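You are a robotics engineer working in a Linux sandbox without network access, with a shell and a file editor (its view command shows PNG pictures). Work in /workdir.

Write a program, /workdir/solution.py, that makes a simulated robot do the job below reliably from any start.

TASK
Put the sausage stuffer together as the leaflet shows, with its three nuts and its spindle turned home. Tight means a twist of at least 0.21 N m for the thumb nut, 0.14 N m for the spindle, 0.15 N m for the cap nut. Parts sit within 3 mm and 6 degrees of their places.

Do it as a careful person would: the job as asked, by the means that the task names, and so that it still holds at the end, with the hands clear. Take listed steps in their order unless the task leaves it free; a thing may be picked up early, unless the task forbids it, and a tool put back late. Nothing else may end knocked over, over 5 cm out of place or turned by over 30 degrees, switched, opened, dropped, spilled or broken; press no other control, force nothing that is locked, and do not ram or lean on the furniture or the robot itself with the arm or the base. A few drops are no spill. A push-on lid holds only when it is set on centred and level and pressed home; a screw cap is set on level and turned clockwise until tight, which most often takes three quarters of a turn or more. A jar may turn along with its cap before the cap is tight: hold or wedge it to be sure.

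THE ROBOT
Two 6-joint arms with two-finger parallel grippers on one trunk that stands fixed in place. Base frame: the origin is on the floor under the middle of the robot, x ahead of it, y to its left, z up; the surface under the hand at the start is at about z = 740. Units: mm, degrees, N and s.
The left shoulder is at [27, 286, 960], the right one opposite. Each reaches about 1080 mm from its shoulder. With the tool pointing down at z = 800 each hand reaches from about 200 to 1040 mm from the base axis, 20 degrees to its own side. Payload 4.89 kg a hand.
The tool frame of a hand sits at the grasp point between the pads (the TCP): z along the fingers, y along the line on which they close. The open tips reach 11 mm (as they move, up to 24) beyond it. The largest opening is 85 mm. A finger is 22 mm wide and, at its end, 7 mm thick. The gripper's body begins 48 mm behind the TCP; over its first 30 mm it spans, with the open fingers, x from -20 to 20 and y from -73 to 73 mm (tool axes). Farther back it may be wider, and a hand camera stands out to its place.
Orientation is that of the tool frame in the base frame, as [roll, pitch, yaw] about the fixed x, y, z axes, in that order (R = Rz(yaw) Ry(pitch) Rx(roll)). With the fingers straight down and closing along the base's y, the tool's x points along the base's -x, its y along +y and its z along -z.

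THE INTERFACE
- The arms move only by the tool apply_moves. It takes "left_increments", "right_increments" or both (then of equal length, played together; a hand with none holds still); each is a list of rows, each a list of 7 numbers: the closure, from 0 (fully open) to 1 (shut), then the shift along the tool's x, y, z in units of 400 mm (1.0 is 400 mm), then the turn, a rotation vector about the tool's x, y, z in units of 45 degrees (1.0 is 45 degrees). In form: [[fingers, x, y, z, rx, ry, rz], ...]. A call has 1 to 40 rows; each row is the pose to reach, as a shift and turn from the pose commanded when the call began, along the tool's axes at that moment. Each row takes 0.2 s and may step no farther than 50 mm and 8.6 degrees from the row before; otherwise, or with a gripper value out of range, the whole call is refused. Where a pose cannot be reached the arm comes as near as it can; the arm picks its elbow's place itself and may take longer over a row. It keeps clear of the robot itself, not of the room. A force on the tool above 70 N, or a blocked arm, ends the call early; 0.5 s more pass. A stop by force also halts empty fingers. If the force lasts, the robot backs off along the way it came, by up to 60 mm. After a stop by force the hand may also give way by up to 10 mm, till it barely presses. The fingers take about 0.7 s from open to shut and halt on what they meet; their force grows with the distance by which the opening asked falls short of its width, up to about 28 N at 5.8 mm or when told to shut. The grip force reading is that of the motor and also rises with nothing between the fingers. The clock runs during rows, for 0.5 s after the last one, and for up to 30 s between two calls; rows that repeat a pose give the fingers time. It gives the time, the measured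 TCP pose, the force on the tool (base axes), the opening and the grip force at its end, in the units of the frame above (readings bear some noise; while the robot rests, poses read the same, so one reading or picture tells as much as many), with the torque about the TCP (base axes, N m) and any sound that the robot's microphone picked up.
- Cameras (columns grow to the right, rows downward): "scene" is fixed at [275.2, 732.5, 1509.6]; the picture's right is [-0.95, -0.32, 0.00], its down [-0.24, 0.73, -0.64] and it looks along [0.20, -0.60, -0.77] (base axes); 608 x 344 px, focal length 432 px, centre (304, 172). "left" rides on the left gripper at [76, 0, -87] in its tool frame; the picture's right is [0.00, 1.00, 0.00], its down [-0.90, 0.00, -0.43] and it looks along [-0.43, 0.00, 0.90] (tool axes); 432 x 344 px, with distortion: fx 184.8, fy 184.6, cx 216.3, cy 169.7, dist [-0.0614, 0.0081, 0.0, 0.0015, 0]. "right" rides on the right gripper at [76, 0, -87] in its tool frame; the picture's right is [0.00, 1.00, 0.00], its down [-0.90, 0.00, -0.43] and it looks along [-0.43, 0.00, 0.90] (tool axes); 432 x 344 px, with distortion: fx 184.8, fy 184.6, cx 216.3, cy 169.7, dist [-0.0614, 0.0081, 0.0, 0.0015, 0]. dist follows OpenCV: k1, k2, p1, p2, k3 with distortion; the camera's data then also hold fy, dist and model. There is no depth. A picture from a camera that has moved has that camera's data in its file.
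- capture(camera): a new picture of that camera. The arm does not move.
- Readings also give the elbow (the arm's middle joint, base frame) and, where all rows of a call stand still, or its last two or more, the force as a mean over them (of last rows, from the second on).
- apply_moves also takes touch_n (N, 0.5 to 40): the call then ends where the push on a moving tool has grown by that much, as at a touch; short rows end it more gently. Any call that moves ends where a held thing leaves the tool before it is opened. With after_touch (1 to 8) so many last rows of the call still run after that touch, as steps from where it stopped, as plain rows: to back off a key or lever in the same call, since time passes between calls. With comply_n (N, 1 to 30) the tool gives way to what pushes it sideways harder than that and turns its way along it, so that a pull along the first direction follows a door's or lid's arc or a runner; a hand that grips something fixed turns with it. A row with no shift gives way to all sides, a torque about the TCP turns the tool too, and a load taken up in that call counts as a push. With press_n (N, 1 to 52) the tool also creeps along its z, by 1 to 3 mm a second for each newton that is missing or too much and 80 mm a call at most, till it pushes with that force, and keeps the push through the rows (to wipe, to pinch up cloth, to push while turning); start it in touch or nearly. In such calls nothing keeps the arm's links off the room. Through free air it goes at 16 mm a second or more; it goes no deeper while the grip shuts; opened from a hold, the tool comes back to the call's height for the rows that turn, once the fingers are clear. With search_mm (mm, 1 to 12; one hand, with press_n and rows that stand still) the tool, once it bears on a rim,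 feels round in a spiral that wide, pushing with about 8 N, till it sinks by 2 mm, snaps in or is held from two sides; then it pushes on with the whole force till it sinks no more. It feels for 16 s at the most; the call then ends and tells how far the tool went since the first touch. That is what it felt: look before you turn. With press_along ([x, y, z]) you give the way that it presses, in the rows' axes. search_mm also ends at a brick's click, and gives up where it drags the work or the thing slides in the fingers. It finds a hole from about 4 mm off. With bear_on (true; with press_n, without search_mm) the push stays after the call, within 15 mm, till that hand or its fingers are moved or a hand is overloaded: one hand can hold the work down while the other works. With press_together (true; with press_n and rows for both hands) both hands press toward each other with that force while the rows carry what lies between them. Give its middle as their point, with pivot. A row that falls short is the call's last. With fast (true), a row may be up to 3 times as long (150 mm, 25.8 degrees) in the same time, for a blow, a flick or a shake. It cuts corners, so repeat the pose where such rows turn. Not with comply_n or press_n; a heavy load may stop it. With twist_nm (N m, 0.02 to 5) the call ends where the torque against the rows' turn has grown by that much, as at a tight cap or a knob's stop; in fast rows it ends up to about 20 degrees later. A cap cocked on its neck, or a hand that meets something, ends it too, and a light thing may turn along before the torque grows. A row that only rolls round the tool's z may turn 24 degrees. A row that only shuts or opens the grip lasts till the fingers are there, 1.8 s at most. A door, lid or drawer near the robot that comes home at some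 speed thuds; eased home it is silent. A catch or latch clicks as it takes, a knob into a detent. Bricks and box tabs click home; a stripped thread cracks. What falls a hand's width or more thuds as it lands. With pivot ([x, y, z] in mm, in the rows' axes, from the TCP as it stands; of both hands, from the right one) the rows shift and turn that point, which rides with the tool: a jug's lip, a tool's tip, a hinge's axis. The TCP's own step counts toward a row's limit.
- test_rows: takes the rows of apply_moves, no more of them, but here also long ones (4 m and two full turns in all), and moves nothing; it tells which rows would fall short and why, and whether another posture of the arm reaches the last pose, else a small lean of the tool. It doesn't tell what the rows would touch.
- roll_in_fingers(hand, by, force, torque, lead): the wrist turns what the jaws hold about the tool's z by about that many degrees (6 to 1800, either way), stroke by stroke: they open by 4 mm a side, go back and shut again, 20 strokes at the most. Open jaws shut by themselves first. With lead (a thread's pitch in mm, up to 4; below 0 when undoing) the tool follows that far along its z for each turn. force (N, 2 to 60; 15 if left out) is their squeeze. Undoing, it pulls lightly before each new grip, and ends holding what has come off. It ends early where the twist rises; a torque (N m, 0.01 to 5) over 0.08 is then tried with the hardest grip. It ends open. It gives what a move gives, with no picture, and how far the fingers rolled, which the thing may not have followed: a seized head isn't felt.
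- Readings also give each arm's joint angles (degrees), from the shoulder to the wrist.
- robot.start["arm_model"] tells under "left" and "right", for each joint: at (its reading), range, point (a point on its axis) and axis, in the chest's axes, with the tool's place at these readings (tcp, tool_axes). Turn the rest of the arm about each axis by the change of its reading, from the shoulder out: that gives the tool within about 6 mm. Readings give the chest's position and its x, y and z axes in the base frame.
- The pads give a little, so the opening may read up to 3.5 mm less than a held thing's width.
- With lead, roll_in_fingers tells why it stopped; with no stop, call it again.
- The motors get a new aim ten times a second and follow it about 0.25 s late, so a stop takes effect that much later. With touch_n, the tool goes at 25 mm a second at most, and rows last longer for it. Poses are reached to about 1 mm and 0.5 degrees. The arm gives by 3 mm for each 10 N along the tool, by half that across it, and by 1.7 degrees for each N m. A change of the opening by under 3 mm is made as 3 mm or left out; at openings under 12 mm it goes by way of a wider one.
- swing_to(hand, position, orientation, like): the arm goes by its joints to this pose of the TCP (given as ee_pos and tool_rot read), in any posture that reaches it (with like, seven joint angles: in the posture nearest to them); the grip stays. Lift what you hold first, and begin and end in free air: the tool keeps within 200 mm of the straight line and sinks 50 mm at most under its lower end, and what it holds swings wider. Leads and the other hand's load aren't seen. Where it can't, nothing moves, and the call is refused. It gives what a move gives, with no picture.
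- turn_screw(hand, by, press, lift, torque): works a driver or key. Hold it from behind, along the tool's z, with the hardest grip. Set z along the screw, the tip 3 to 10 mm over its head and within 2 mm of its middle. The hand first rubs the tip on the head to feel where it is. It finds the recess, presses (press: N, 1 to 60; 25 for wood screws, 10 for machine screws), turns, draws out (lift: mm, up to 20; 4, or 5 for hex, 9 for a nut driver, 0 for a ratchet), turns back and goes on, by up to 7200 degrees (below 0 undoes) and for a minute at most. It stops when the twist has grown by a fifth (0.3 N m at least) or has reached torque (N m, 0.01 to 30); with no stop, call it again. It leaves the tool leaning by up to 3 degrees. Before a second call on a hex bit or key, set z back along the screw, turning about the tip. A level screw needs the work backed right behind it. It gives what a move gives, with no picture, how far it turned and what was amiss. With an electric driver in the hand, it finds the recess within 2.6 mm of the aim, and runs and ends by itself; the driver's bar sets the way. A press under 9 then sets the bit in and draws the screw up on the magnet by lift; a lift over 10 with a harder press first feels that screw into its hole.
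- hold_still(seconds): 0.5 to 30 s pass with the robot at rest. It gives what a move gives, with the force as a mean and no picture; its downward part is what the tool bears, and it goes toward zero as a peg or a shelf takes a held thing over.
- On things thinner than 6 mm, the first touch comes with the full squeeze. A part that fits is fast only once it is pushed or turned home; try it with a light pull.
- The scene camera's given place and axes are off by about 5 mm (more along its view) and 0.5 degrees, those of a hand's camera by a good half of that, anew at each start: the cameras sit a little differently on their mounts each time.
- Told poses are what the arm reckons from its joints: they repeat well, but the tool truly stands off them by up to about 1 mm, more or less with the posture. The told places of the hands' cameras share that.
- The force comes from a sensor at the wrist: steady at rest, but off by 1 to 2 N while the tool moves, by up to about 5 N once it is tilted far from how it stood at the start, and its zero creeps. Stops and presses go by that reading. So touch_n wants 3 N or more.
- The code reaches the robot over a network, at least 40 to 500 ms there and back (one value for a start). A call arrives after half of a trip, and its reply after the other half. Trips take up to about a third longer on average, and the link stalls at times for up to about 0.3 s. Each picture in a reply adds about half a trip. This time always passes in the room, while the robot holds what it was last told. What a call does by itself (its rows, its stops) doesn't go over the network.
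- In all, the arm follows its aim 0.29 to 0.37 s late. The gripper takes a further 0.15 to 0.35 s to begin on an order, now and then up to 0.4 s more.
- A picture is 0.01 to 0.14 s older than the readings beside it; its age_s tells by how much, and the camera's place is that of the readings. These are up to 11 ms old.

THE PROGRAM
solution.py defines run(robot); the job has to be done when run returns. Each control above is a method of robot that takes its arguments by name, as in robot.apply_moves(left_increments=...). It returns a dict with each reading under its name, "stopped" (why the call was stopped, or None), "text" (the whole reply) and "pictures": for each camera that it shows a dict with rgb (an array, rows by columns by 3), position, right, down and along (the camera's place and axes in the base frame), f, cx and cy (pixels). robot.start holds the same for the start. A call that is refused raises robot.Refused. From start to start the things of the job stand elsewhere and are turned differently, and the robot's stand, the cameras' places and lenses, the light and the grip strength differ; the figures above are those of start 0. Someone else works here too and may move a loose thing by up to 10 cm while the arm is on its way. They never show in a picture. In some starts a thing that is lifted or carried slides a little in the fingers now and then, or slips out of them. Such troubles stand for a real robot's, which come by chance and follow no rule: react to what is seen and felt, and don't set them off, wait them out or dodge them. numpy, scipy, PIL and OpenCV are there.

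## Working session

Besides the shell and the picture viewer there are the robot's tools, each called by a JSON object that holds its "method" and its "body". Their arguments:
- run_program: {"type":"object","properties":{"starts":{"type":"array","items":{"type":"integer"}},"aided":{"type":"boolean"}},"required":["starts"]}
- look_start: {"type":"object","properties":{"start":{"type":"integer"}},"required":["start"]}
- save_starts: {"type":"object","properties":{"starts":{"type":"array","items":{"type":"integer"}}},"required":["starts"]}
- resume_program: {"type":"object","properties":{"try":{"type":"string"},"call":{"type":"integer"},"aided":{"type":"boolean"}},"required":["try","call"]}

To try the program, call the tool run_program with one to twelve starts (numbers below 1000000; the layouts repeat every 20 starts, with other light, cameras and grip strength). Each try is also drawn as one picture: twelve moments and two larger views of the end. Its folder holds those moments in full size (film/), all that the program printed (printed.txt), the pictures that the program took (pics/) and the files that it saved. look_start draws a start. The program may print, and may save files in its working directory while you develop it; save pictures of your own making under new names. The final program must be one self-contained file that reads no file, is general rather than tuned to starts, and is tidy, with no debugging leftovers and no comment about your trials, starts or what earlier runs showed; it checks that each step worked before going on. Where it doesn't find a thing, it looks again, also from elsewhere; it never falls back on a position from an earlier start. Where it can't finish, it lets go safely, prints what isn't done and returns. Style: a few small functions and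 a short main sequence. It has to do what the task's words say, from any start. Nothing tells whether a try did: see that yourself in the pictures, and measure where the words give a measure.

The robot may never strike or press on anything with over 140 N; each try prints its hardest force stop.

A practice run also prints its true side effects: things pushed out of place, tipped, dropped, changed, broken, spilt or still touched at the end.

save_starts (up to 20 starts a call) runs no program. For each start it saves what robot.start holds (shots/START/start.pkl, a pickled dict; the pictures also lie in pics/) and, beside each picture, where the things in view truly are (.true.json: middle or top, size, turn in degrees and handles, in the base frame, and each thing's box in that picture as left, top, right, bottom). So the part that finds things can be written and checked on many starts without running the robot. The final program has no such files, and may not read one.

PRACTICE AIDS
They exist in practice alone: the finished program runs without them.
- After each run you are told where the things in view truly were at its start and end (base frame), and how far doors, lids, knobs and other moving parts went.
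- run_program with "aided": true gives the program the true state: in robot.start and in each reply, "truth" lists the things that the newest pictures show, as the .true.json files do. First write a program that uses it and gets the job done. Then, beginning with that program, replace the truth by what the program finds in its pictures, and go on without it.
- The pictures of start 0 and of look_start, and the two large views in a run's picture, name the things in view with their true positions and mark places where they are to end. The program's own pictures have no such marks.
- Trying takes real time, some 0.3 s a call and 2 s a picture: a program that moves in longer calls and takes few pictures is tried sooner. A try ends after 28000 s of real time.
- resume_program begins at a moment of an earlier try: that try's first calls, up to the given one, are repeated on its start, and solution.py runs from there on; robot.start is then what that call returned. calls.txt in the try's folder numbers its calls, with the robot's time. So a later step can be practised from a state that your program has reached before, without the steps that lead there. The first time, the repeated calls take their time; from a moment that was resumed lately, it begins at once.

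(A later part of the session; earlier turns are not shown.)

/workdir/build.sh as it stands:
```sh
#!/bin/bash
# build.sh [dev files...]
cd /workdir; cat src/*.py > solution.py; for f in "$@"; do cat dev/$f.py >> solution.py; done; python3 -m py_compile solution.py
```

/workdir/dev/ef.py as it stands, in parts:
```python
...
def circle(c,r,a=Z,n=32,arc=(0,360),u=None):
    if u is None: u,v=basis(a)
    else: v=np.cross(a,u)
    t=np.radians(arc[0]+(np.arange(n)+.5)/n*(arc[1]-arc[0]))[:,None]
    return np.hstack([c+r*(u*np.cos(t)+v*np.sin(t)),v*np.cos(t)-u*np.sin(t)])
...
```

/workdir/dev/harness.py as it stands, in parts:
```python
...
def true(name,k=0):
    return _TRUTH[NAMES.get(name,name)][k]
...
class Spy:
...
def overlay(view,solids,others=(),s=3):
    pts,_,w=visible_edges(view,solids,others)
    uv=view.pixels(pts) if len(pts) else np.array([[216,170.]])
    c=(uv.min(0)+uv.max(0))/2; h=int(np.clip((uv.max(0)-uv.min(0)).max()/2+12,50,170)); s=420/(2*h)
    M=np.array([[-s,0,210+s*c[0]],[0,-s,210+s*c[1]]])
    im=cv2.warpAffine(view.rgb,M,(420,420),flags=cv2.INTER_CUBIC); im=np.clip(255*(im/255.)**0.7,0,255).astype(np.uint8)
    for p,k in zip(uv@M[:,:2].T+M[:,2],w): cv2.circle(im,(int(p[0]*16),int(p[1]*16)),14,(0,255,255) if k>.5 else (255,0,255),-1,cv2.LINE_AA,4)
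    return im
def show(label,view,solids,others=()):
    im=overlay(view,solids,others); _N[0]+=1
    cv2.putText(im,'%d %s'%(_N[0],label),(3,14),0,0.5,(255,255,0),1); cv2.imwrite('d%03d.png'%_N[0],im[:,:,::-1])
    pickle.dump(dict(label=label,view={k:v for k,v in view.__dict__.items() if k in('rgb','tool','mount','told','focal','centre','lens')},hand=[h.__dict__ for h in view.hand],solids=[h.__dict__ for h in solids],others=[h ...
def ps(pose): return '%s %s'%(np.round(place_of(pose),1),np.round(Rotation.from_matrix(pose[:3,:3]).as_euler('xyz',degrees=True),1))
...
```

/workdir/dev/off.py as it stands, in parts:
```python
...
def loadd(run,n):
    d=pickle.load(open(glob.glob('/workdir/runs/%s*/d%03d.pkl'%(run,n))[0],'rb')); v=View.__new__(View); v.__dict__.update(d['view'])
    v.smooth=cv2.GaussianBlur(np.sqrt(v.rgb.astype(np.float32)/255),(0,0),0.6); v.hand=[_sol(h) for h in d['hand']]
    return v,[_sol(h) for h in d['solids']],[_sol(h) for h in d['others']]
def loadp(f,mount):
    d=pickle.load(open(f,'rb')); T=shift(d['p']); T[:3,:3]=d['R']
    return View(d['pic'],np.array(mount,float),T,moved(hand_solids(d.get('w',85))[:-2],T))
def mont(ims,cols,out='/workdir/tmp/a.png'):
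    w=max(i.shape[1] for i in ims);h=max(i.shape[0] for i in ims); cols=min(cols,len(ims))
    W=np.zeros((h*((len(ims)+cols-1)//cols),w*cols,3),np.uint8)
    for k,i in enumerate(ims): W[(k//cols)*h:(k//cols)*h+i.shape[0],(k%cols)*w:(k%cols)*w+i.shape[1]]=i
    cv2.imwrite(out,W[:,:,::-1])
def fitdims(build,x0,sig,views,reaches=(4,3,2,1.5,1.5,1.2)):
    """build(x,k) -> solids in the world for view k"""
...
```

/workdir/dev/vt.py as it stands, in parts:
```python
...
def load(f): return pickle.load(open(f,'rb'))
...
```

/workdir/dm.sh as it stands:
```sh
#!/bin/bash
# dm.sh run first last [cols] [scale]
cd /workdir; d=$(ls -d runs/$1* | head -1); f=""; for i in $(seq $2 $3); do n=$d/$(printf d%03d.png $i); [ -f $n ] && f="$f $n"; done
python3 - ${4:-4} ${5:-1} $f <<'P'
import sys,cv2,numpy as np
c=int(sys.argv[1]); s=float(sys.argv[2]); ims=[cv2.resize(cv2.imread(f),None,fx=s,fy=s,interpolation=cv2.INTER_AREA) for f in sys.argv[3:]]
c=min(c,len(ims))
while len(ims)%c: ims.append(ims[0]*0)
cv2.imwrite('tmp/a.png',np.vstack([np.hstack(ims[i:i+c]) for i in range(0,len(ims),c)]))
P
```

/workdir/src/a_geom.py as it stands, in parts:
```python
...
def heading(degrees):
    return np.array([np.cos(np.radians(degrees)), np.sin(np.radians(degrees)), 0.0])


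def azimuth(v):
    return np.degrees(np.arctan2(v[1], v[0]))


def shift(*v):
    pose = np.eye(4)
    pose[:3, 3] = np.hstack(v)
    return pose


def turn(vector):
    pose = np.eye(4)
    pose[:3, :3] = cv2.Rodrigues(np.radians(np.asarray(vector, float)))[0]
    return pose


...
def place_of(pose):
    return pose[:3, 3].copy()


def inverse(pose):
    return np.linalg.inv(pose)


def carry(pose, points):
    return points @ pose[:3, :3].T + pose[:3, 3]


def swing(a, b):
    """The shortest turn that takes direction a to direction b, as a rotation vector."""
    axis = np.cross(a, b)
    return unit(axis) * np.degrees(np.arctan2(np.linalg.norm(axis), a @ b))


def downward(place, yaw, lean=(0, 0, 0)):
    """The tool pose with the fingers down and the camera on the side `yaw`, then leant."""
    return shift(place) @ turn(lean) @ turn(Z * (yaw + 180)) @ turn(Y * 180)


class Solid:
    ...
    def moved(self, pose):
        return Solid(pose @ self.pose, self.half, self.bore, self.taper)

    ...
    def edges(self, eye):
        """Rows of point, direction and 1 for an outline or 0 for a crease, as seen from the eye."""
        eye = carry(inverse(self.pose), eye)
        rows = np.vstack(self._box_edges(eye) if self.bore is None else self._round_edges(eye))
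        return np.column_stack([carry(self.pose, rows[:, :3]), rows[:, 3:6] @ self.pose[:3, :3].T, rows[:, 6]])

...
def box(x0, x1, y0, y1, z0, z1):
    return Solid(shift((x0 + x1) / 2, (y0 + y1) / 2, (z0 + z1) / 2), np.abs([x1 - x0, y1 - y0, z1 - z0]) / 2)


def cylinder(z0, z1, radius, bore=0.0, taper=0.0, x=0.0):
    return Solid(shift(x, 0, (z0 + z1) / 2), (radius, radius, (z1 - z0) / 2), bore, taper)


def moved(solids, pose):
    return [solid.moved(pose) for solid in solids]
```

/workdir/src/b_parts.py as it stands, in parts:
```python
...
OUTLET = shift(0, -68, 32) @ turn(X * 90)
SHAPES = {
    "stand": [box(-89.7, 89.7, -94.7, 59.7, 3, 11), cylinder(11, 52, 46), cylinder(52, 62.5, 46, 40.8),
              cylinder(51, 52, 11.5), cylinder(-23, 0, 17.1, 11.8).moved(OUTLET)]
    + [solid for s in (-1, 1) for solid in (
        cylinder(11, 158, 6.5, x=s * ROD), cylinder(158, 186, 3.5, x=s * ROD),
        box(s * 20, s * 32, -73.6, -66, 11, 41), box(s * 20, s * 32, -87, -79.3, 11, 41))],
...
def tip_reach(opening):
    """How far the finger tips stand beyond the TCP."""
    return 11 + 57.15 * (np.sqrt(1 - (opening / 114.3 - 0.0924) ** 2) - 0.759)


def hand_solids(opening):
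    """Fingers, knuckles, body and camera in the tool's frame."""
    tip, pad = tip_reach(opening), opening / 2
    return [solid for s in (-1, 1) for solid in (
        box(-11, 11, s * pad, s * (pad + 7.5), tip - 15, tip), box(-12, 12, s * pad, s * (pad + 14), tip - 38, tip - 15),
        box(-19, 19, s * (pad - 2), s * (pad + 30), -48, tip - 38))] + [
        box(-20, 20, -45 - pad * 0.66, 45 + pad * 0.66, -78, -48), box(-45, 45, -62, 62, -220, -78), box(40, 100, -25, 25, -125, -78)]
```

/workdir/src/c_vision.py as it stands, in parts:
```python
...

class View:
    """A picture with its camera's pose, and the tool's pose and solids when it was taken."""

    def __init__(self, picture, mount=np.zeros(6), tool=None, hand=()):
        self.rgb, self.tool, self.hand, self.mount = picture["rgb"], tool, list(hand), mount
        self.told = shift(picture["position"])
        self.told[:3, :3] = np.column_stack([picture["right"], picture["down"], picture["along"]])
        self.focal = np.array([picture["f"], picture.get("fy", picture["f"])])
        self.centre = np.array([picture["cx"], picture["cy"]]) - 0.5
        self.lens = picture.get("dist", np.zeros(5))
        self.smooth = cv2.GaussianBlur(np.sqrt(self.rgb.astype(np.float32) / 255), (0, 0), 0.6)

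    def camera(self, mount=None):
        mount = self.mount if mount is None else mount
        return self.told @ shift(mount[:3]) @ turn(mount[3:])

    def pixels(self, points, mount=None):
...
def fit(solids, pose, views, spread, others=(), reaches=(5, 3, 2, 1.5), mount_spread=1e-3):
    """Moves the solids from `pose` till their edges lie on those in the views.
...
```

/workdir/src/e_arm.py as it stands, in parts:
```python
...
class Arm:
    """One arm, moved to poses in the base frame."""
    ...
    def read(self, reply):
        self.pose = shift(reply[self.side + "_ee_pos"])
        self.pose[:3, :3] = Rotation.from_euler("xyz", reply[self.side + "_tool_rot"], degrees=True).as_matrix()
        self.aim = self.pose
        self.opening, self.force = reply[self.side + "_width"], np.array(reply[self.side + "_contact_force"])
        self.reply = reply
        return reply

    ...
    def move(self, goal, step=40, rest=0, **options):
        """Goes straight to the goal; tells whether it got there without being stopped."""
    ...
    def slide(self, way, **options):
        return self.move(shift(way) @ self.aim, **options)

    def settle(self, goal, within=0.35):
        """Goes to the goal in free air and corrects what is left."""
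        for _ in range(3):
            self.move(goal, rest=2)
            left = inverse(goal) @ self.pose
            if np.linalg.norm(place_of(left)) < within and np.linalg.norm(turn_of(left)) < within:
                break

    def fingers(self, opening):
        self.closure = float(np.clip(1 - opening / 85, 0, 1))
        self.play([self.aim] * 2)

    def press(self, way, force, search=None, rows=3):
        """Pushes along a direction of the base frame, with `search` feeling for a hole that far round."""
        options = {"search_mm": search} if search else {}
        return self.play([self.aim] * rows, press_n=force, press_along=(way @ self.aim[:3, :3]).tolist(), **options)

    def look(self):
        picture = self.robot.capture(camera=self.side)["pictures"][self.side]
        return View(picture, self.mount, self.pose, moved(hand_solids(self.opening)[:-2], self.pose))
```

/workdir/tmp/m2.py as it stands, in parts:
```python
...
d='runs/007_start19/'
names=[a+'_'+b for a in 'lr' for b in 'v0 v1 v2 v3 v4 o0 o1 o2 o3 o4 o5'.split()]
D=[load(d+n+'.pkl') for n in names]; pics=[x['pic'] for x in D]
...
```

View /workdir/tmp/a.png

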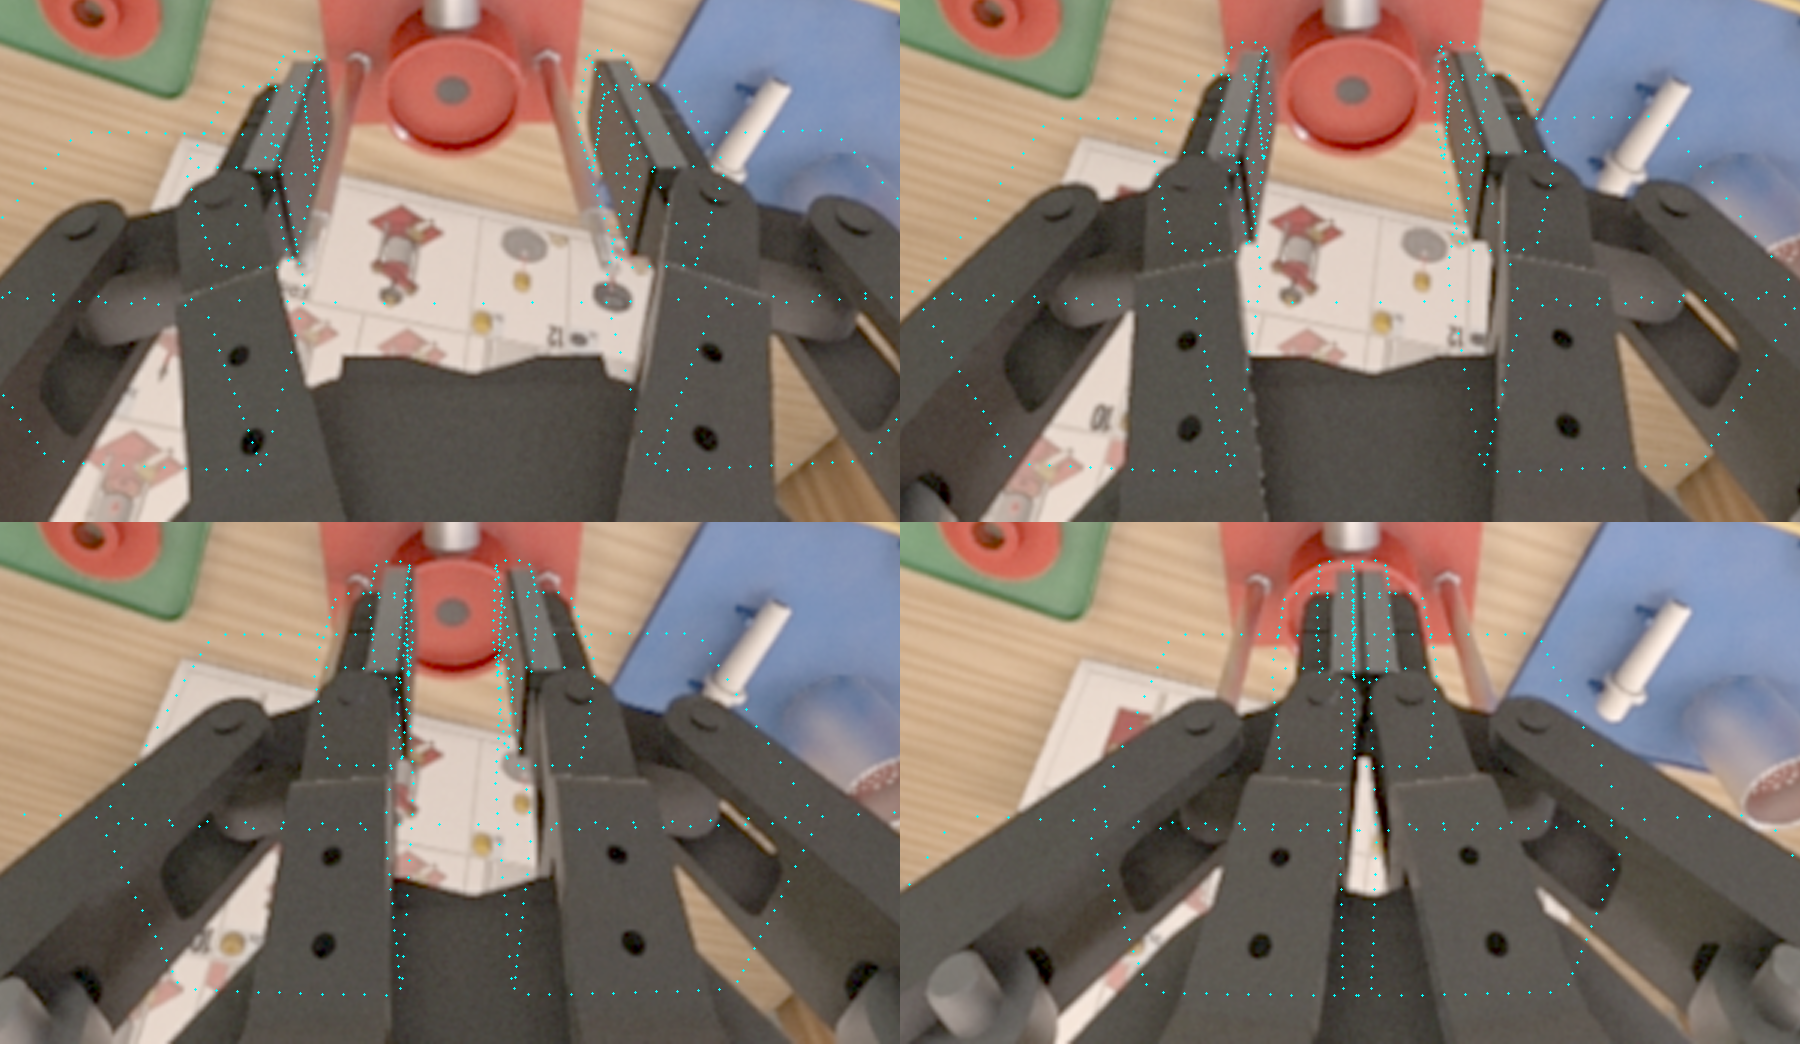

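```bash
cd /workdir; cat > tmp/m5.py <<'E'
exec(open('dev/off.py').read())
m=np.load('tmp/x19.npy')
for a,mm in (('l',m[:6]),('r',m[6:12])):
  for n in 'v0 v1 v2 v3 v4 o2 o5 w0'.split():
    v=loadp('runs/007_start19/%s_%s.pkl'%(a,n),mm); print(a,n,ps(inverse(v.tool)@v.told),ps(inverse(v.tool)@v.camera()))
ims=[]
for s in range(6):
    d=pickle.load(open('shots/%d/start.pkl'%s,'rb'))
    for side in ('left','right'):
        T=shift(d[side+'_ee_pos']); T[:3,:3]=Rotation.from_euler('xyz',d[side+'_tool_rot'],degrees=True).as_matrix()
        v=View(d['pictures'][side]); print(s,side,ps(inverse(T)@v.told),v.focal,v.centre,v.lens)
E
python3 tmp/m5.py
```

```text
l v0 [ 77.2  -0.8 -86.7] [-25.4   0.1  90.2] [ 76.3  -3.  -86.6] [-25.7   0.2  90.2]
l v1 [ 77.3   0.4 -86.7] [-25.5   0.1  90.1] [ 76.4  -1.8 -86.6] [-25.8   0.1  90.1]
l v2 [ 76.3   1.1 -86.6] [-25.6  -0.1  90.2] [ 75.4  -1.1 -86.5] [-25.8   0.   90.2]
l v3 [ 75.5   0.7 -86.2] [-25.5  -0.1  90.1] [ 74.6  -1.5 -86.1] [-25.8  -0.   90.1]
l v4 [ 75.4  -0.7 -86.5] [-25.4  -0.   90.1] [ 74.5  -2.8 -86.4] [-25.7   0.1  90.2]
l o2 [ 76.2   1.  -86.6] [-25.6  -0.1  90.1] [ 75.3  -1.2 -86.4] [-25.9  -0.1  90.1]
l o5 [ 76.2   1.2 -86.3] [-25.6  -0.2  90.1] [ 75.2  -1.  -86.2] [-25.8  -0.1  90.1]
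l w0 [ 76.1   1.2 -86.7] [-25.5  -0.   90.1] [ 75.1  -1.  -86.6] [-25.8   0.1  90.1]
r v0 [ 77.8  -0.8 -86.9] [-25.5   0.1  90.1] [ 75.6  -1.6 -79.7] [-25.3   0.6  90. ]
r v1 [ 77.5   0.8 -87.2] [-25.6   0.1  90.1] [ 75.4   0.1 -80. ] [-25.4   0.6  90. ]
r v2 [ 76.1   1.3 -86.7] [-25.5   0.   90.2] [ 73.9   0.6 -79.5] [-25.4   0.5  90.1]
r v3 [ 74.8   0.9 -86.6] [-25.5  -0.1  90.2] [ 72.7   0.2 -79.4] [-25.4   0.4  90.1]
r v4 [ 75.2  -1.1 -86.8] [-25.4  -0.1  90.1] [ 73.   -1.8 -79.6] [-25.2   0.4  90. ]
r o2 [ 75.7   1.4 -86.4] [-25.5  -0.1  90.1] [ 73.6   0.6 -79.2] [-25.4   0.4  90. ]
r o5 [ 75.7   1.3 -86.5] [-25.5  -0.1  90. ] [ 73.6   0.6 -79.3] [-25.4   0.4  90. ]
r w0 [ 75.7   1.3 -86.9] [-25.5  -0.   90.1] [ 73.6   0.5 -79.7] [-25.4   0.5  90.1]
0 left [ 76.5   1.2 -86.6] [-25.4   0.1  90.1] [184.8 184.6] [215.8 169.2] [-0.06  0.01  0.    0.    0.  ]
0 right [ 76.5   1.5 -86.8] [-25.5   0.1  90.1] [184.8 184.6] [215.8 169.2] [-0.06  0.01  0.    0.    0.  ]
1 left [ 76.6   0.6 -86.7] [-25.6  -0.1  90.1] [184.8 184.6] [215.8 169.2] [-0.06  0.01  0.    0.    0.  ]
1 right [ 76.2   1.1 -86.8] [-25.6  -0.   90.1] [184.8 184.6] [215.8 169.2] [-0.06  0.01  0.    0.    0.  ]
2 left [ 77.2   0.4 -86.5] [-25.5   0.   90. ] [184.8 184.6] [215.8 169.2] [-0.06  0.01  0.    0.    0.  ]
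2 right [ 78.    1.1 -87.1] [-25.5   0.   90. ] [184.8 184.6] [215.8 169.2] [-0.06  0.01  0.    0.    0.  ]
3 left [ 76.6  -0.9 -86.7] [-25.5  -0.   89.9] [184.8 184.6] [215.8 169.2] [-0.06  0.01  0.    0.    0.  ]
3 right [ 77.6  -0.8 -86.9] [-25.5  -0.1  89.9] [184.8 184.6] [215.8 169.2] [-0.06  0.01  0.    0.    0.  ]
4 left [ 75.    0.8 -86.3] [-25.4  -0.   90.1] [184.8 184.6] [215.8 169.2] [-0.06  0.01  0.    0.    0.  ]
4 right [ 74.3   0.6 -86.7] [-25.5  -0.   90. ] [184.8 184.6] [215.8 169.2] [-0.06  0.01  0.    0.    0.  ]
5 left [ 77.1  -1.1 -86.5] [-25.5   0.1  90. ] [184.8 184.6] [215.8 169.2] [-0.06  0.01  0.    0.    0.  ]
5 right [ 77.6  -1.2 -86.9] [-25.5   0.1  90. ] [184.8 184.6] [215.8 169.2] [-0.06  0.01  0.    0.    0.  ]
```

```bash
cd /workdir; python3 - <<'E'
s=open('src/c_vision.py').read()
s=s.replace('''        self.told[:3, :3] = np.column_stack([picture["right"], picture["down"], picture["along"]])
''','''        self.told[:3, :3] = np.column_stack([picture["right"], picture["down"], picture["along"]])
        if tool is not None:
            self.told = tool @ CAMERA
''').replace('''class View:''','''CAMERA = shift(76, 0, -86.6) @ turn(Z * 90) @ turn(X * -25.5)


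class View:''')
open('src/c_vision.py','w').write(s)
E
cat > tmp/m5.py <<'E'
exec(open('dev/off.py').read())
m=np.load('tmp/x19.npy'); ims=[]; out=[]
for a,mm in (('l',m[:6]),('r',m[6:12])):
  for names in ('v0 v1 v2 v3 v4 o0 o1 o2 o3 o4 o5','v0 v2 v4','v1 v3'):
   for told in (0,1):
    mount=np.zeros(6); V=[]
    for n in names.split():
        f='runs/007_start19/%s_%s.pkl'%(a,n); v=loadp(f,mount); v.mount=mount
        if told: v.told=View(pickle.load(open(f,'rb'))['pic']).told
        V.append(v)
    p,q=fit(SHAPES['stand'],shift(638,148,740)@turn(Z*-72),V,[3,3,.5,1e-3,1e-3,3],reaches=(7,5,4,3,2,1.5,1.5),mount_spread=[4,4,6,.5,.5,.5]); print(a,len(V),told,ps(p),round(q,3),mount)
    if len(V)>5 and not told: best=mount.copy(); out.append(best)
  for w in (60,0):
    v=loadp('runs/007_start19/%s_w%d.pkl'%(a,w),best); H=moved(hand_solids(w)[:-2],v.tool); v.hand=[]
    im=cv2.resize(np.clip(255*(v.rgb/255.)**0.45,0,255).astype(np.uint8),None,fx=5,fy=5,interpolation=cv2.INTER_CUBIC)
    for s in H[0:2]+H[3:5]:
        for p in v.pixels(s.edges(place_of(v.camera()))[:,:3]): cv2.circle(im,(int(p[0]*5+2.5),int(p[1]*5+2.5)),1,(0,255,255),-1)
    ims.append(im[880:1300,700:1480])
mont(ims,2); np.save('tmp/m19.npy',out)
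E
python3 tmp/m5.py
```

```text
l 11 0 [638.  147.  741.2] [  0.    0.  -71.8] 0.613 [-2.56  1.07 -0.98 -0.32  0.04  0.3 ]
l 11 1 [638.3 147.9 741.3] [  0.    0.  -71.9] 0.619 [-2.41  1.36 -0.96 -0.33  0.07  0.27]
l 3 0 [638.1 147.  740. ] [  0.    0.  -71.6] 0.643 [-2.6   1.01  0.04 -0.23  0.1   0.13]
l 3 1 [638.4 147.9 740. ] [  0.    0.  -71.7] 0.645 [-2.56  1.57  0.03 -0.18  0.14  0.12]
l 2 0 [637.7 146.9 740. ] [  0.    0.  -71.7] 0.678 [-2.28  0.99  0.15 -0.2   0.02  0.08]
l 2 1 [637.9 147.8 740. ] [  0.    0.  -71.8] 0.675 [-2.16  1.71  0.22 -0.13  0.04  0.07]
r 11 0 [637.3 147.1 740.1] [  0.    0.  -71.9] 0.684 [-0.18 -0.9   6.37  0.2   0.35  0.16]
r 11 1 [637.9 148.6 740.1] [  0.    0.  -71.9] 0.683 [-0.25 -0.65  6.85  0.21  0.43  0.09]
r 3 0 [637.3 147.1 740. ] [  0.    0.  -71.9] 0.716 [ 0.05 -0.79  6.29  0.24  0.28  0.2 ]
r 3 1 [637.9 148.5 740. ] [  0.   0. -72.] 0.715 [ 0.33 -0.29  6.6   0.26  0.29  0.17]
r 2 0 [637.3 147.1 740. ] [  0.    0.  -71.9] 0.737 [-0.12 -1.02  6.29  0.15  0.35  0.17]
r 2 1 [637.8 148.6 740. ] [  0.    0.  -72.1] 0.736 [-0.16 -0.7   6.67  0.21  0.38  0.17]
```

View /workdir/tmp/a.png

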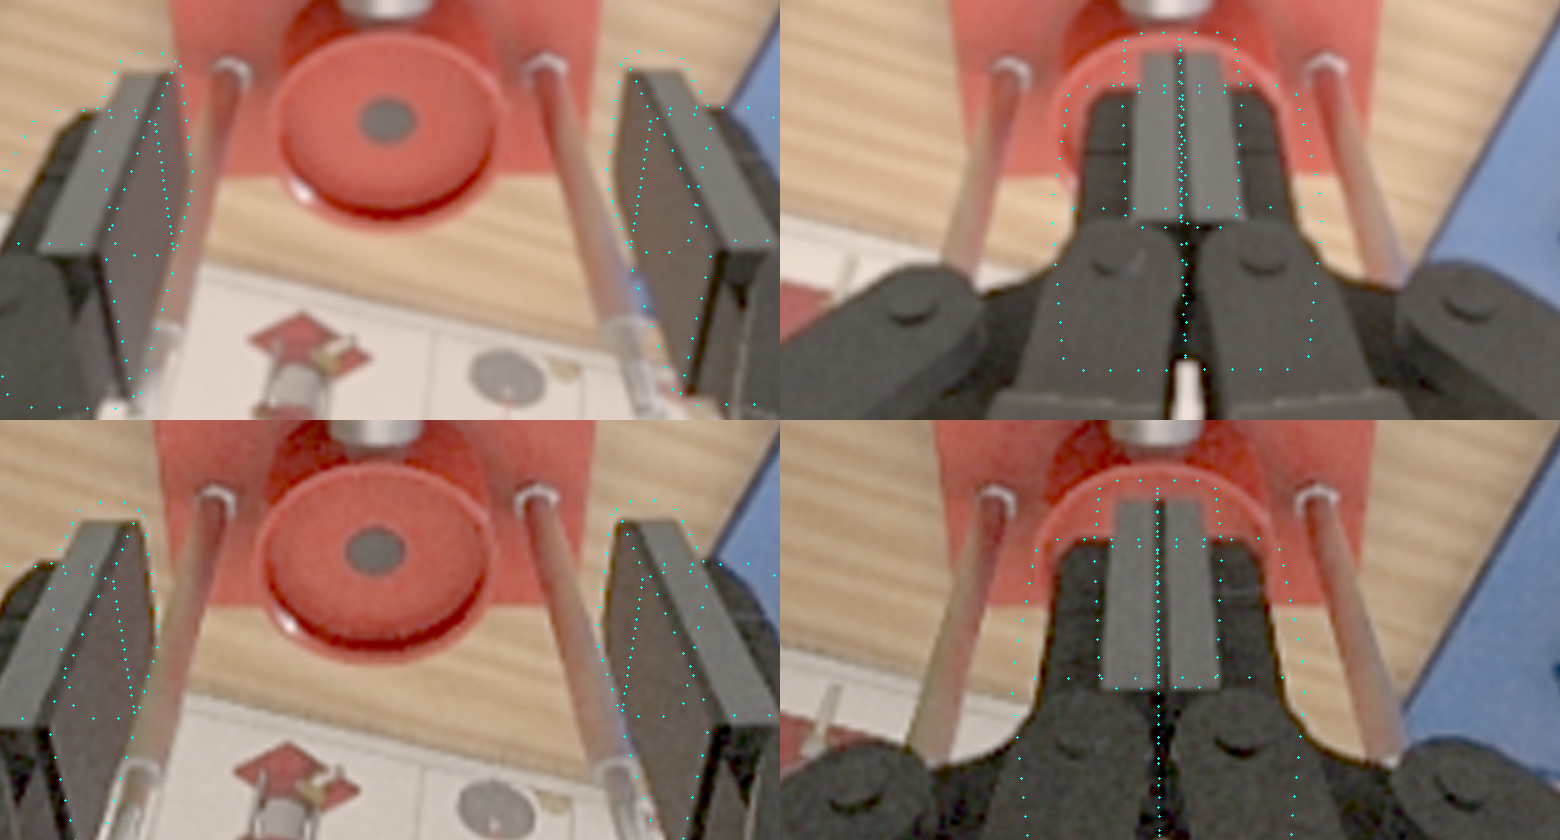

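```bash
cd /workdir; python3 - <<'E'
s=open('src/b_parts.py').read()
i=s.index('    return [solid for s in (-1, 1) for solid in (\n        box(-11')
s=s[:i]+'''    return [solid for s in (-1, 1) for solid in (
        box(-11, 11, s * pad, s * (pad + 7), tip - 11, tip), box(-11, 11, s * pad, s * (pad + 13), tip - 38, tip - 11),
        box(-17, 17, s * (pad + 1.5), s * (pad + 31), -48, tip - 40))] + [
        box(-20, 20, -45 - pad * 0.66, 45 + pad * 0.66, -78, -48), box(-45, 45, -62, 62, -220, -78), box(40, 100, -25, 25, -125, -78)]


'''
open('src/b_parts.py','w').write(s)
E
cat > tmp/m6.py <<'E'
exec(open('dev/off.py').read())
m=np.load('tmp/m19.npy')
V=[loadp('runs/005_start19/tube_%s.pkl'%n,m[0]) for n in('top','side')]+[loadd('008',n)[0] for n in (2,3,5)]
for v in V: v.mount=m[0]; v.told=v.tool@CAMERA
for v in V[3:]: v.hand=moved(hand_solids(17.5)[:-2],v.tool)
def shape(d): return [cylinder(0,d[0],d[1],taper=d[7]),cylinder(d[0],d[2],d[3]),cylinder(d[2],d[4],d[5],taper=d[6])]
def build(x,k):
    if k<3: return moved(shape(x[10:]),shift(x[:3])@turn([0,x[3],x[4]])@turn(Y*-90))
    return moved(shape(x[10:]),V[k].tool@shift(x[5:8])@turn([0,x[8],x[9]])@turn(Y*90))
x,r=fitdims(build,[688,376,764,0,0,-61.5,0,16,2.8,0,25,10.3,29,15.8,107,8.9,-.7,0],[2]*18,V,(6,5,4,3,2,1.5,1.5,1.2)); print(x,r)
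mont([overlay(v,build(x,k)) for k,v in enumerate(V)],5)
E
python3 tmp/m6.py
```

```text
[687.39 375.81 764.75   0.03   0.41 -62.32  -0.65  16.48   4.09   0.71  25.89  10.31  28.93  16.08 105.68   8.86  -0.75   0.01] 0.2316627722027676
```

View /workdir/tmp/a.png

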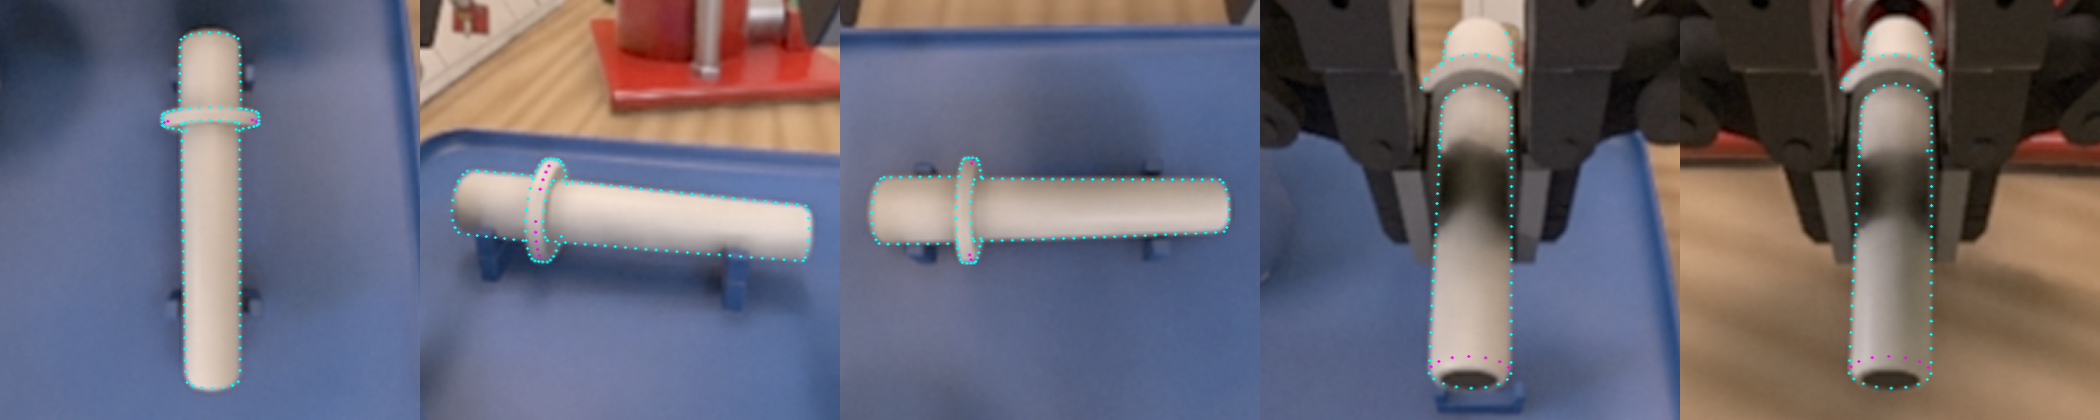

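```bash
cd /workdir; sed -i 's/"tube": .*/"tube": [cylinder(0.5, 25.7, 10.3), cylinder(25.7, 29, 16), cylinder(29, 105.7, 8.86, taper=-0.75), cylinder(106.4, 106.5, 5.8)],/' src/b_parts.py
cat > dev/tl.py <<'E'
FLAT=[3,3,0.5,1e-3,1e-3,3]
def calibrate(arm,stand):
    views=[]
    for yaw in (80,180,280):
        arm.move(downward(place_of(stand)*[1,1,0]+Z*975-heading(yaw)*20,yaw),rest=3); views.append(arm.look())
    stand,q=fit(SHAPES['stand'],stand,views,FLAT,reaches=(7,5,4,3,2,1.5,1.5),mount_spread=[4,4,6,.5,.5,.5])
    print('calib',ps(stand),q,arm.mount); pickle.dump((stand,arm.mount),open('calib_%s.pkl'%arm.side,'wb')); return stand
def up(arm,h): arm.slide(Z*(h-arm.aim[2,3]))
def travel(arm,goal,h=1000):
    up(arm,h); arm.move(shift(0,0,h-goal[2,3])@goal)
def hover(arm,pt,yaw,h=70,back=35):
    arm.move(downward(pt-heading(yaw)*back+Z*h,yaw),rest=3); return arm.look()
def locate(arm,name,pose,spread,yaw=180,h=75):
    c=carry(pose,np.mean([place_of(s.pose) for s in SHAPES[name]],0))
    travel(arm,downward(c,yaw),max(arm.aim[2,3],980))
    V=[hover(arm,c,yaw,h,75),hover(arm,c,yaw,h,-15)]
    p,q=fit(SHAPES[name],pose,V,spread); print(name,ps(p),p[:3,2],round(q,2)); show(name,V[0],moved(SHAPES[name],p)); return p
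def inhand(arm,name,held,spread=[3]*6):
    v=arm.look(); p,q=fit(SHAPES[name],arm.pose@held,[v],spread); h=inverse(arm.pose)@p
    print('held',name,ps(held),'->',ps(h),round(q,2)); show('held '+name,v,moved(SHAPES[name],p)); return h,v
def grab(arm,G,width):
    arm.move(shift(Z*50)@G); arm.fingers(width); arm.settle(shift(Z*25)@G); arm.move(G,touch_n=6); arm.fingers(0); print('w',arm.opening)
def T0(name,k=0):
    t=true(name,k); return shift(*t['centre'][:2],t['foot_top_z'][0])@turn(Z*t['yaw'])
E
cat > dev/t1.py <<'E'
def run(robot):
    robot=Spy(robot)
    L=Arm(robot,'left'); R=Arm(robot,'right')
    stand=T0('stand')@shift(0,17.5,0); sy=azimuth(stand[:3,0])
    R.move(downward([450,-450,1080],180))
    L.move(downward([*stand[:2,3],1050],180)); stand=calibrate(L,stand)
    S=moved(SHAPES['stand'],stand)
    t=true('tube'); c=np.array(t['centre']); fw=heading(t['yaw']+90)
    tube=locate(L,'tube',shift(c)@turn(swing(Z,-fw))@shift(0,0,-53.5),[5]*6,azimuth(fw)+90)
    ax=tube[:3,2]; g=carry(tube,Z*61.5); yaw=azimuth(-ax)+1
    yaw=azimuth(ax)
    G=downward(g,yaw); G=shift(g)@turn(swing(G[:3,0],ax))@shift(-g)@G@shift(0,0,9-tip_reach(18))
    grab(L,G,36)
    held=inverse(L.pose)@tube; L.slide(Z*60,rest=2); h2,v=inhand(L,'tube',held)
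    seat=stand@OUTLET@shift(0,0,-25.5); a=seat[:3,2]
    T=downward([0,0,0],azimuth(a)); T=turn(swing((T@held)[:3,2],a))@T; T=shift(place_of(seat)-place_of(T@held))@T
    travel(L,shift(a*32)@T); L.move(shift(a*32+Z*20)@T); L.settle(shift(a*32)@T)
    inhand(L,'tube',held)
    L.move(shift(-a*3)@T,touch_n=5); print('left',ps(inverse(T)@L.pose))
    if np.linalg.norm(place_of(inverse(T)@L.pose))>10: L.press(-a,8,4); print('left',ps(inverse(T)@L.pose))
    L.press(-a,8); print('left',ps(inverse(T)@L.pose))
    inhand(L,'tube',held)
    L.fingers(36); L.slide(Z*70,rest=2); v=L.look(); show('after',v,moved(SHAPES['tube'],seat)+S)
    print(true('tube'),carry(seat,Z*53.5)); print('CALL',robot.n)
    # clip
    clip=locate(L,'clip',T0('clip'),[3,3,.5,3,3,3],azimuth(T0('clip')[:3,0])+180,85)
    G=clip@downward([0,0,58-16+tip_reach(5)],180); grab(L,G,24)
    held=inverse(L.pose)@clip; L.slide(Z*60,rest=2); h2,v=inhand(L,'clip',held)
    seat=stand@shift(0,-76.45,11); T=seat@inverse(held)
    travel(L,T); L.move(shift(Z*60)@T); L.settle(shift(Z*36)@T); inhand(L,'clip',held)
    L.move(shift(-Z*3)@T,touch_n=5); print('left',ps(inverse(T)@L.pose))
    if np.linalg.norm(place_of(inverse(T)@L.pose))>20: L.press(-Z,8,4); print('left',ps(inverse(T)@L.pose))
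    L.press(-Z,12); print('left',ps(inverse(T)@L.pose))
    L.fingers(24); L.slide(Z*70,rest=2); v=L.look(); show('after',v,moved(SHAPES['clip'],seat)+S)
    print(true('clip'),carry(seat,Z*29)); print('CALL',robot.n)
    # ring
    ring=locate(L,'ring',T0('ring'),FLAT)
    yaw=azimuth(T0('ring')[:3,0])+180
    G=downward(place_of(ring)+heading(yaw+90)*35+Z*(tip_reach(10)+0.5),yaw); grab(L,G,26)
    held=inverse(L.pose)@ring; L.slide(Z*60,rest=2); held,v=inhand(L,'ring',held,[3,3,3,8,8,.001])
    seat=stand@shift(0,0,52); T=downward([0,0,0],sy+180+45); T=shift(place_of(seat)-place_of(T@held))@T
    travel(L,T); L.move(shift(Z*50)@T); L.settle(shift(Z*25)@T); inhand(L,'ring',held,[3,3,3,8,8,.001])
    L.move(T,touch_n=4); print('left',ps(inverse(T)@L.pose)); L.slide(Z*0.7)
    L.fingers(20); L.slide(Z*70,rest=2); v=L.look(); show('after',v,moved(SHAPES['ring'],seat)+S)
    print(true('ring'),carry(seat,Z*2.5)); print('CALL',robot.n)
    # barrel
    L.fingers(85)
    barrel=locate(L,'barrel',T0('barrel'),FLAT,h=120)
    G=downward(place_of(barrel)+Z*(85-30+tip_reach(80)),180); grab(L,G,85)
    held=inverse(L.pose)@barrel; L.slide(Z*60,rest=2); print(L.force); h2,v=inhand(L,'barrel',held)
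    seat=stand@shift(0,0,57); T=downward([0,0,0],sy+180+50); T=shift(place_of(seat)-place_of(T@held))@T
    travel(L,T,1030); L.move(shift(Z*50)@T); L.settle(shift(Z*15)@T); inhand(L,'barrel',held)
    L.move(shift(-Z*3)@T,touch_n=5); print('left',ps(inverse(T)@L.pose))
    if np.linalg.norm(place_of(inverse(T)@L.pose))>3: L.press(-Z,8,4); print('left',ps(inverse(T)@L.pose))
    L.fingers(85); L.slide(Z*100,rest=2); v=L.look(); show('after',v,moved(SHAPES['barrel'],seat)+S)
    print(true('barrel'),carry(seat,Z*42.5)); print('CALL',robot.n)
    up(L,1080); L.move(downward([450,500,1080],180))
E
./build.sh harness tl t1
```

```text
(no output)
```

{"method": "run_program", "body": {"starts": [19], "aided": true}}

```text
start 19: the program ran to its end; ended at 172 s after 118 calls; force stops 0; side effects: none; picture: runs/009_start19/film.png
truly, at the start (base frame, mm): stuffer stand middle [622.0, 142.0, 833.0], turned -72.0 degrees; sealing ring middle [495.0, 499.0, 754.0], turned -90.0 degrees; filled barrel middle [672.0, 496.0, 786.0], turned -125.0 degrees; piston middle [482.0, -79.0, 763.0], turned -95.0 degrees; barrel cover middle [671.0, -97.0, 755.0], turned -95.0 degrees; yoke middle [607.0, -252.0, 752.0], turned -5.0 degrees; hand grip middle [575.0, -83.0, 752.0], turned -95.0 degrees; stuffing tube middle [635.0, 376.0, 764.0], turned -90.0 degrees; locking clip middle [496.0, 374.0, 773.0], turned -90.0 degrees; thumb nut middle [464.0, -173.0, 750.0], turned -95.0 degrees; thumb nut middle [451.0, -231.0, 750.0], turned -143.0 degrees; spindle middle [570.0, -162.0, 793.0], turned -95.0 degrees; cap nut middle [619.0, -167.0, 752.0], turned -6.0 degrees; salt shaker middle [850.0, -620.0, 898.0], turned -90.0 degrees; spindle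 tray middle [570.0, -157.0, 753.0], turned -95.0 degrees; sausage stuffer leaflet middle [873.0, 178.0, 873.0], turned -90.0 degrees
truly, at the end (base frame, mm): stuffer stand middle [622.0, 142.0, 833.0], turned -72.0 degrees; filled barrel middle [638.0, 147.0, 839.0], turned -148.0 degrees; piston middle [482.0, -79.0, 763.0], turned -95.0 degrees; barrel cover middle [671.0, -97.0, 755.0], turned -95.0 degrees; yoke middle [607.0, -252.0, 752.0], turned -5.0 degrees; hand grip middle [575.0, -83.0, 752.0], turned -95.0 degrees; stuffing tube middle [548.0, 117.0, 771.0], turned -71.0 degrees; locking clip middle [565.0, 124.0, 783.0], turned -72.0 degrees; thumb nut middle [464.0, -173.0, 750.0], turned -95.0 degrees; thumb nut middle [451.0, -231.0, 750.0], turned -143.0 degrees; spindle middle [570.0, -162.0, 793.0], turned -95.0 degrees; cap nut middle [619.0, -167.0, 752.0], turned -6.0 degrees; barrel tray middle [581.0, 440.0, 752.0], turned -90.0 degrees
77
held clip [ 0.4 -0.6 66.3] [179.9   0.1 179.8] -> [ 0.2 -0.5 68. ] [ 179.3   -1.2 -178.2] 0.65
  #60 apply_moves left {'touch_n': 5} p=[565.8, 123.2, 820.7] f=[-0.1, 0.3, 1.4] t=[-0.04, -0.02, 0.0] w=5.0 :: stopped in row 1 (left hand): the force on the tool changed by as much as was asked; the commanded pose now lies on the row's line, as far along as the tool got
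left [ 0.8  0.  -3.4] [ 0.  -0.2  0.2]
  #61 apply_moves left {'press_n': 12, 'press_along': [0.0, -0.0, 1.0]} p=[565.8, 123.3, 820.6] f=[-3.1, 2.3, 12.1] t=[-0.15, 0.02, 0.01] w=5.0 :: 
left [ 0.9  0.  -3.3] [ 0.  -0.4  0.2]
{'name': 'locking clip', 'centre': [565.0, 124.0, 783.0], 'size': [51.0, 5.0, 58.0], 'yaw': -72.0, 'tilt': 2, 'foot_top_z': [754.0, 812.0]} [565.46 122.82 780.  ]
CALL 64
ring [495.6 498.9 752.2] [  0.   0. -90.] [0. 0. 1.] 0.77
  #74 apply_moves left {'touch_n': 6} p=[460.5, 498.8, 777.8] f=[0.2, 0.2, 0.2] t=[-0.02, 0.02, 0.0] w=26.7 :: 
w 11.2
held ring [ 0.3 35.1 25.6] [179.9  -0.3 179.9] -> [-0.  34.7 27.1] [-179.9    1.   179.9] 0.69
held ring [-0.  34.7 27.1] [-179.9    1.   179.9] -> [-0.2 34.7 27.5] [-179.9    0.4  179.9] 0.78
  #85 apply_moves left {'touch_n': 4} p=[622.6, 116.2, 843.8] f=[0.6, 0.7, 0.6] t=[-0.12, 0.08, -0.02] w=11.2 :: stopped in row 1 (left hand): the force on the tool changed by as much as was asked; the commanded pose now lies on the row's line, as far along as the tool got
left [ -0.2   0.3 -24.7] [-0.3  0.  -0.1]
{'name': 'sealing ring', 'centre': [638.0, 148.0, 794.0], 'size': [80.0, 80.0, 5.0], 'yaw': -26.0, 'tilt': 0, 'foot_top_z': [792.0, 797.0]} [638.01 146.9  794.5 ]
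CALL 89
barrel [672.4 496.  744.1] [   0.    0. -125.] [0. 0. 1.] 0.66
  #102 apply_moves left {'touch_n': 6} p=[672.1, 495.8, 811.8] f=[0.4, 0.5, 0.9] t=[-0.07, 0.06, 0.0] w=84.8 :: 
w 79.5
[-0.3  0.3 -2.9]
held barrel [-0.1  0.4 67.8] [179.7  -0.  -54.7] -> [ 0.2  0.7 67.7] [179.8  -0.3 -54.7] 0.6
held barrel [-0.1  0.4 67.8] [179.7  -0.  -54.7] -> [ 0.4  0.7 67.8] [179.6  -0.3 -54.7] 0.64
  #113 apply_moves left {'touch_n': 5} p=[637.5, 146.7, 865.1] f=[-0.3, 0.1, -1.7] t=[0.0, -0.03, 0.0] w=79.5 :: stopped in row 1 (left hand): the force on the tool changed by as much as was asked; the commanded pose now lies on the row's line, as far along as the tool got
left [ 0.3  0.  -0.3] [ 0.   0.1 -0.1]
{'name': 'filled barrel', 'centre': [638.0, 147.0, 839.0], 'size': [80.0, 80.0, 85.0], 'yaw': -148.0, 'tilt': 0, 'foot_top_z': [797.0, 882.0]} [638.01 146.9  839.5 ]
CALL 116
```

```bash
cd /workdir; head -22 runs/009_start19/printed.txt | cut -c1-260; ./dm.sh 009 1 20 6 0.75
```

```text
calib [638.  146.9 740. ] [  0.    0.  -71.6] 0.6570988577151374 [-2.58  0.56 -0.14 -0.33  0.11  0.12]
tube [687.5 375.7 762.9] [ -1.1 -89.5   1.4] [-1.   -0.01  0.01] 0.77
  #21 apply_moves left {'touch_n': 6} p=[626.5, 374.9, 778.8] f=[0.4, -0.2, 0.9] t=[0.03, 0.05, 0.0] w=36.0 :: 
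w 18.2
held tube [-61.1   0.5  15.5] [114.1  89.7 114. ] -> [-61.7   0.9  15.5] [28.4 89.4 27.8] 0.65
held tube [-61.1   0.5  15.5] [114.1  89.7 114. ] -> [-61.9   0.8  15. ] [14.9 88.8 14.5] 0.67
  #32 apply_moves left {'touch_n': 5} p=[540.3, 114.1, 787.2] f=[-1.2, 0.3, 0.7] t=[-0.06, -0.07, 0.0] w=18.2 :: stopped in row 1 (left hand): the force on the tool changed by as much as was asked; the commanded pose now lies on the row's line, as far along as
left [-0.5 -0.   0.1] [-0.4  0.2  0.3]
  #33 apply_moves left {'press_n': 8, 'press_along': [-1.0, 0.01, -0.0]} p=[540.4, 114.2, 787.3] f=[-8.1, -0.8, 2.3] t=[-0.05, -0.17, 0.0] w=18.2 :: 
left [-0.7  0.1  0. ] [-0.4  0.5  0.3]
held tube [-61.1   0.5  15.5] [114.1  89.7 114. ] -> [-61.7   0.7  15.2] [43.2 89.5 42.6] 0.61
{'name': 'stuffing tube', 'centre': [548.0, 117.0, 771.0], 'size': [32.0, 107.0, 32.0], 'yaw': -71.0, 'tilt': 7, 'foot_top_z': [751.0, 791.0]} [546.9  116.66 772.  ]
CALL 37
clip [496.5 373.  744. ] [ -0.   -0.9 -89.7] [0.   0.02 1.  ] 0.9
  #49 apply_moves left {'touch_n': 6} p=[496.9, 373.5, 810.3] f=[0.0, 0.3, 0.7] t=[-0.03, 0.01, 0.0] w=24.4 :: 
w 5.0
held clip [ 0.4 -0.6 66.3] [179.9   0.1 179.8] -> [-0.6 -0.  68.3] [-179.8   -0.4 -179.6] 0.77
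held clip [ 0.4 -0.6 66.3] [179.9   0.1 179.8] -> [ 0.2 -0.5 68. ] [ 179.3   -1.2 -178.2] 0.65
  #60 apply_moves left {'touch_n': 5} p=[565.8, 123.2, 820.7] f=[-0.1, 0.3, 1.4] t=[-0.04, -0.02, 0.0] w=5.0 :: stopped in row 1 (left hand): the force on the tool changed by as much as was asked; the commanded pose now lies on the row's line, as far along as 
left [ 0.8  0.  -3.4] [ 0.  -0.2  0.2]
  #61 apply_moves left {'press_n': 12, 'press_along': [0.0, -0.0, 1.0]} p=[565.8, 123.3, 820.6] f=[-3.1, 2.3, 12.1] t=[-0.15, 0.02, 0.01] w=5.0 :: 
left [ 0.9  0.  -3.3] [ 0.  -0.4  0.2]
```

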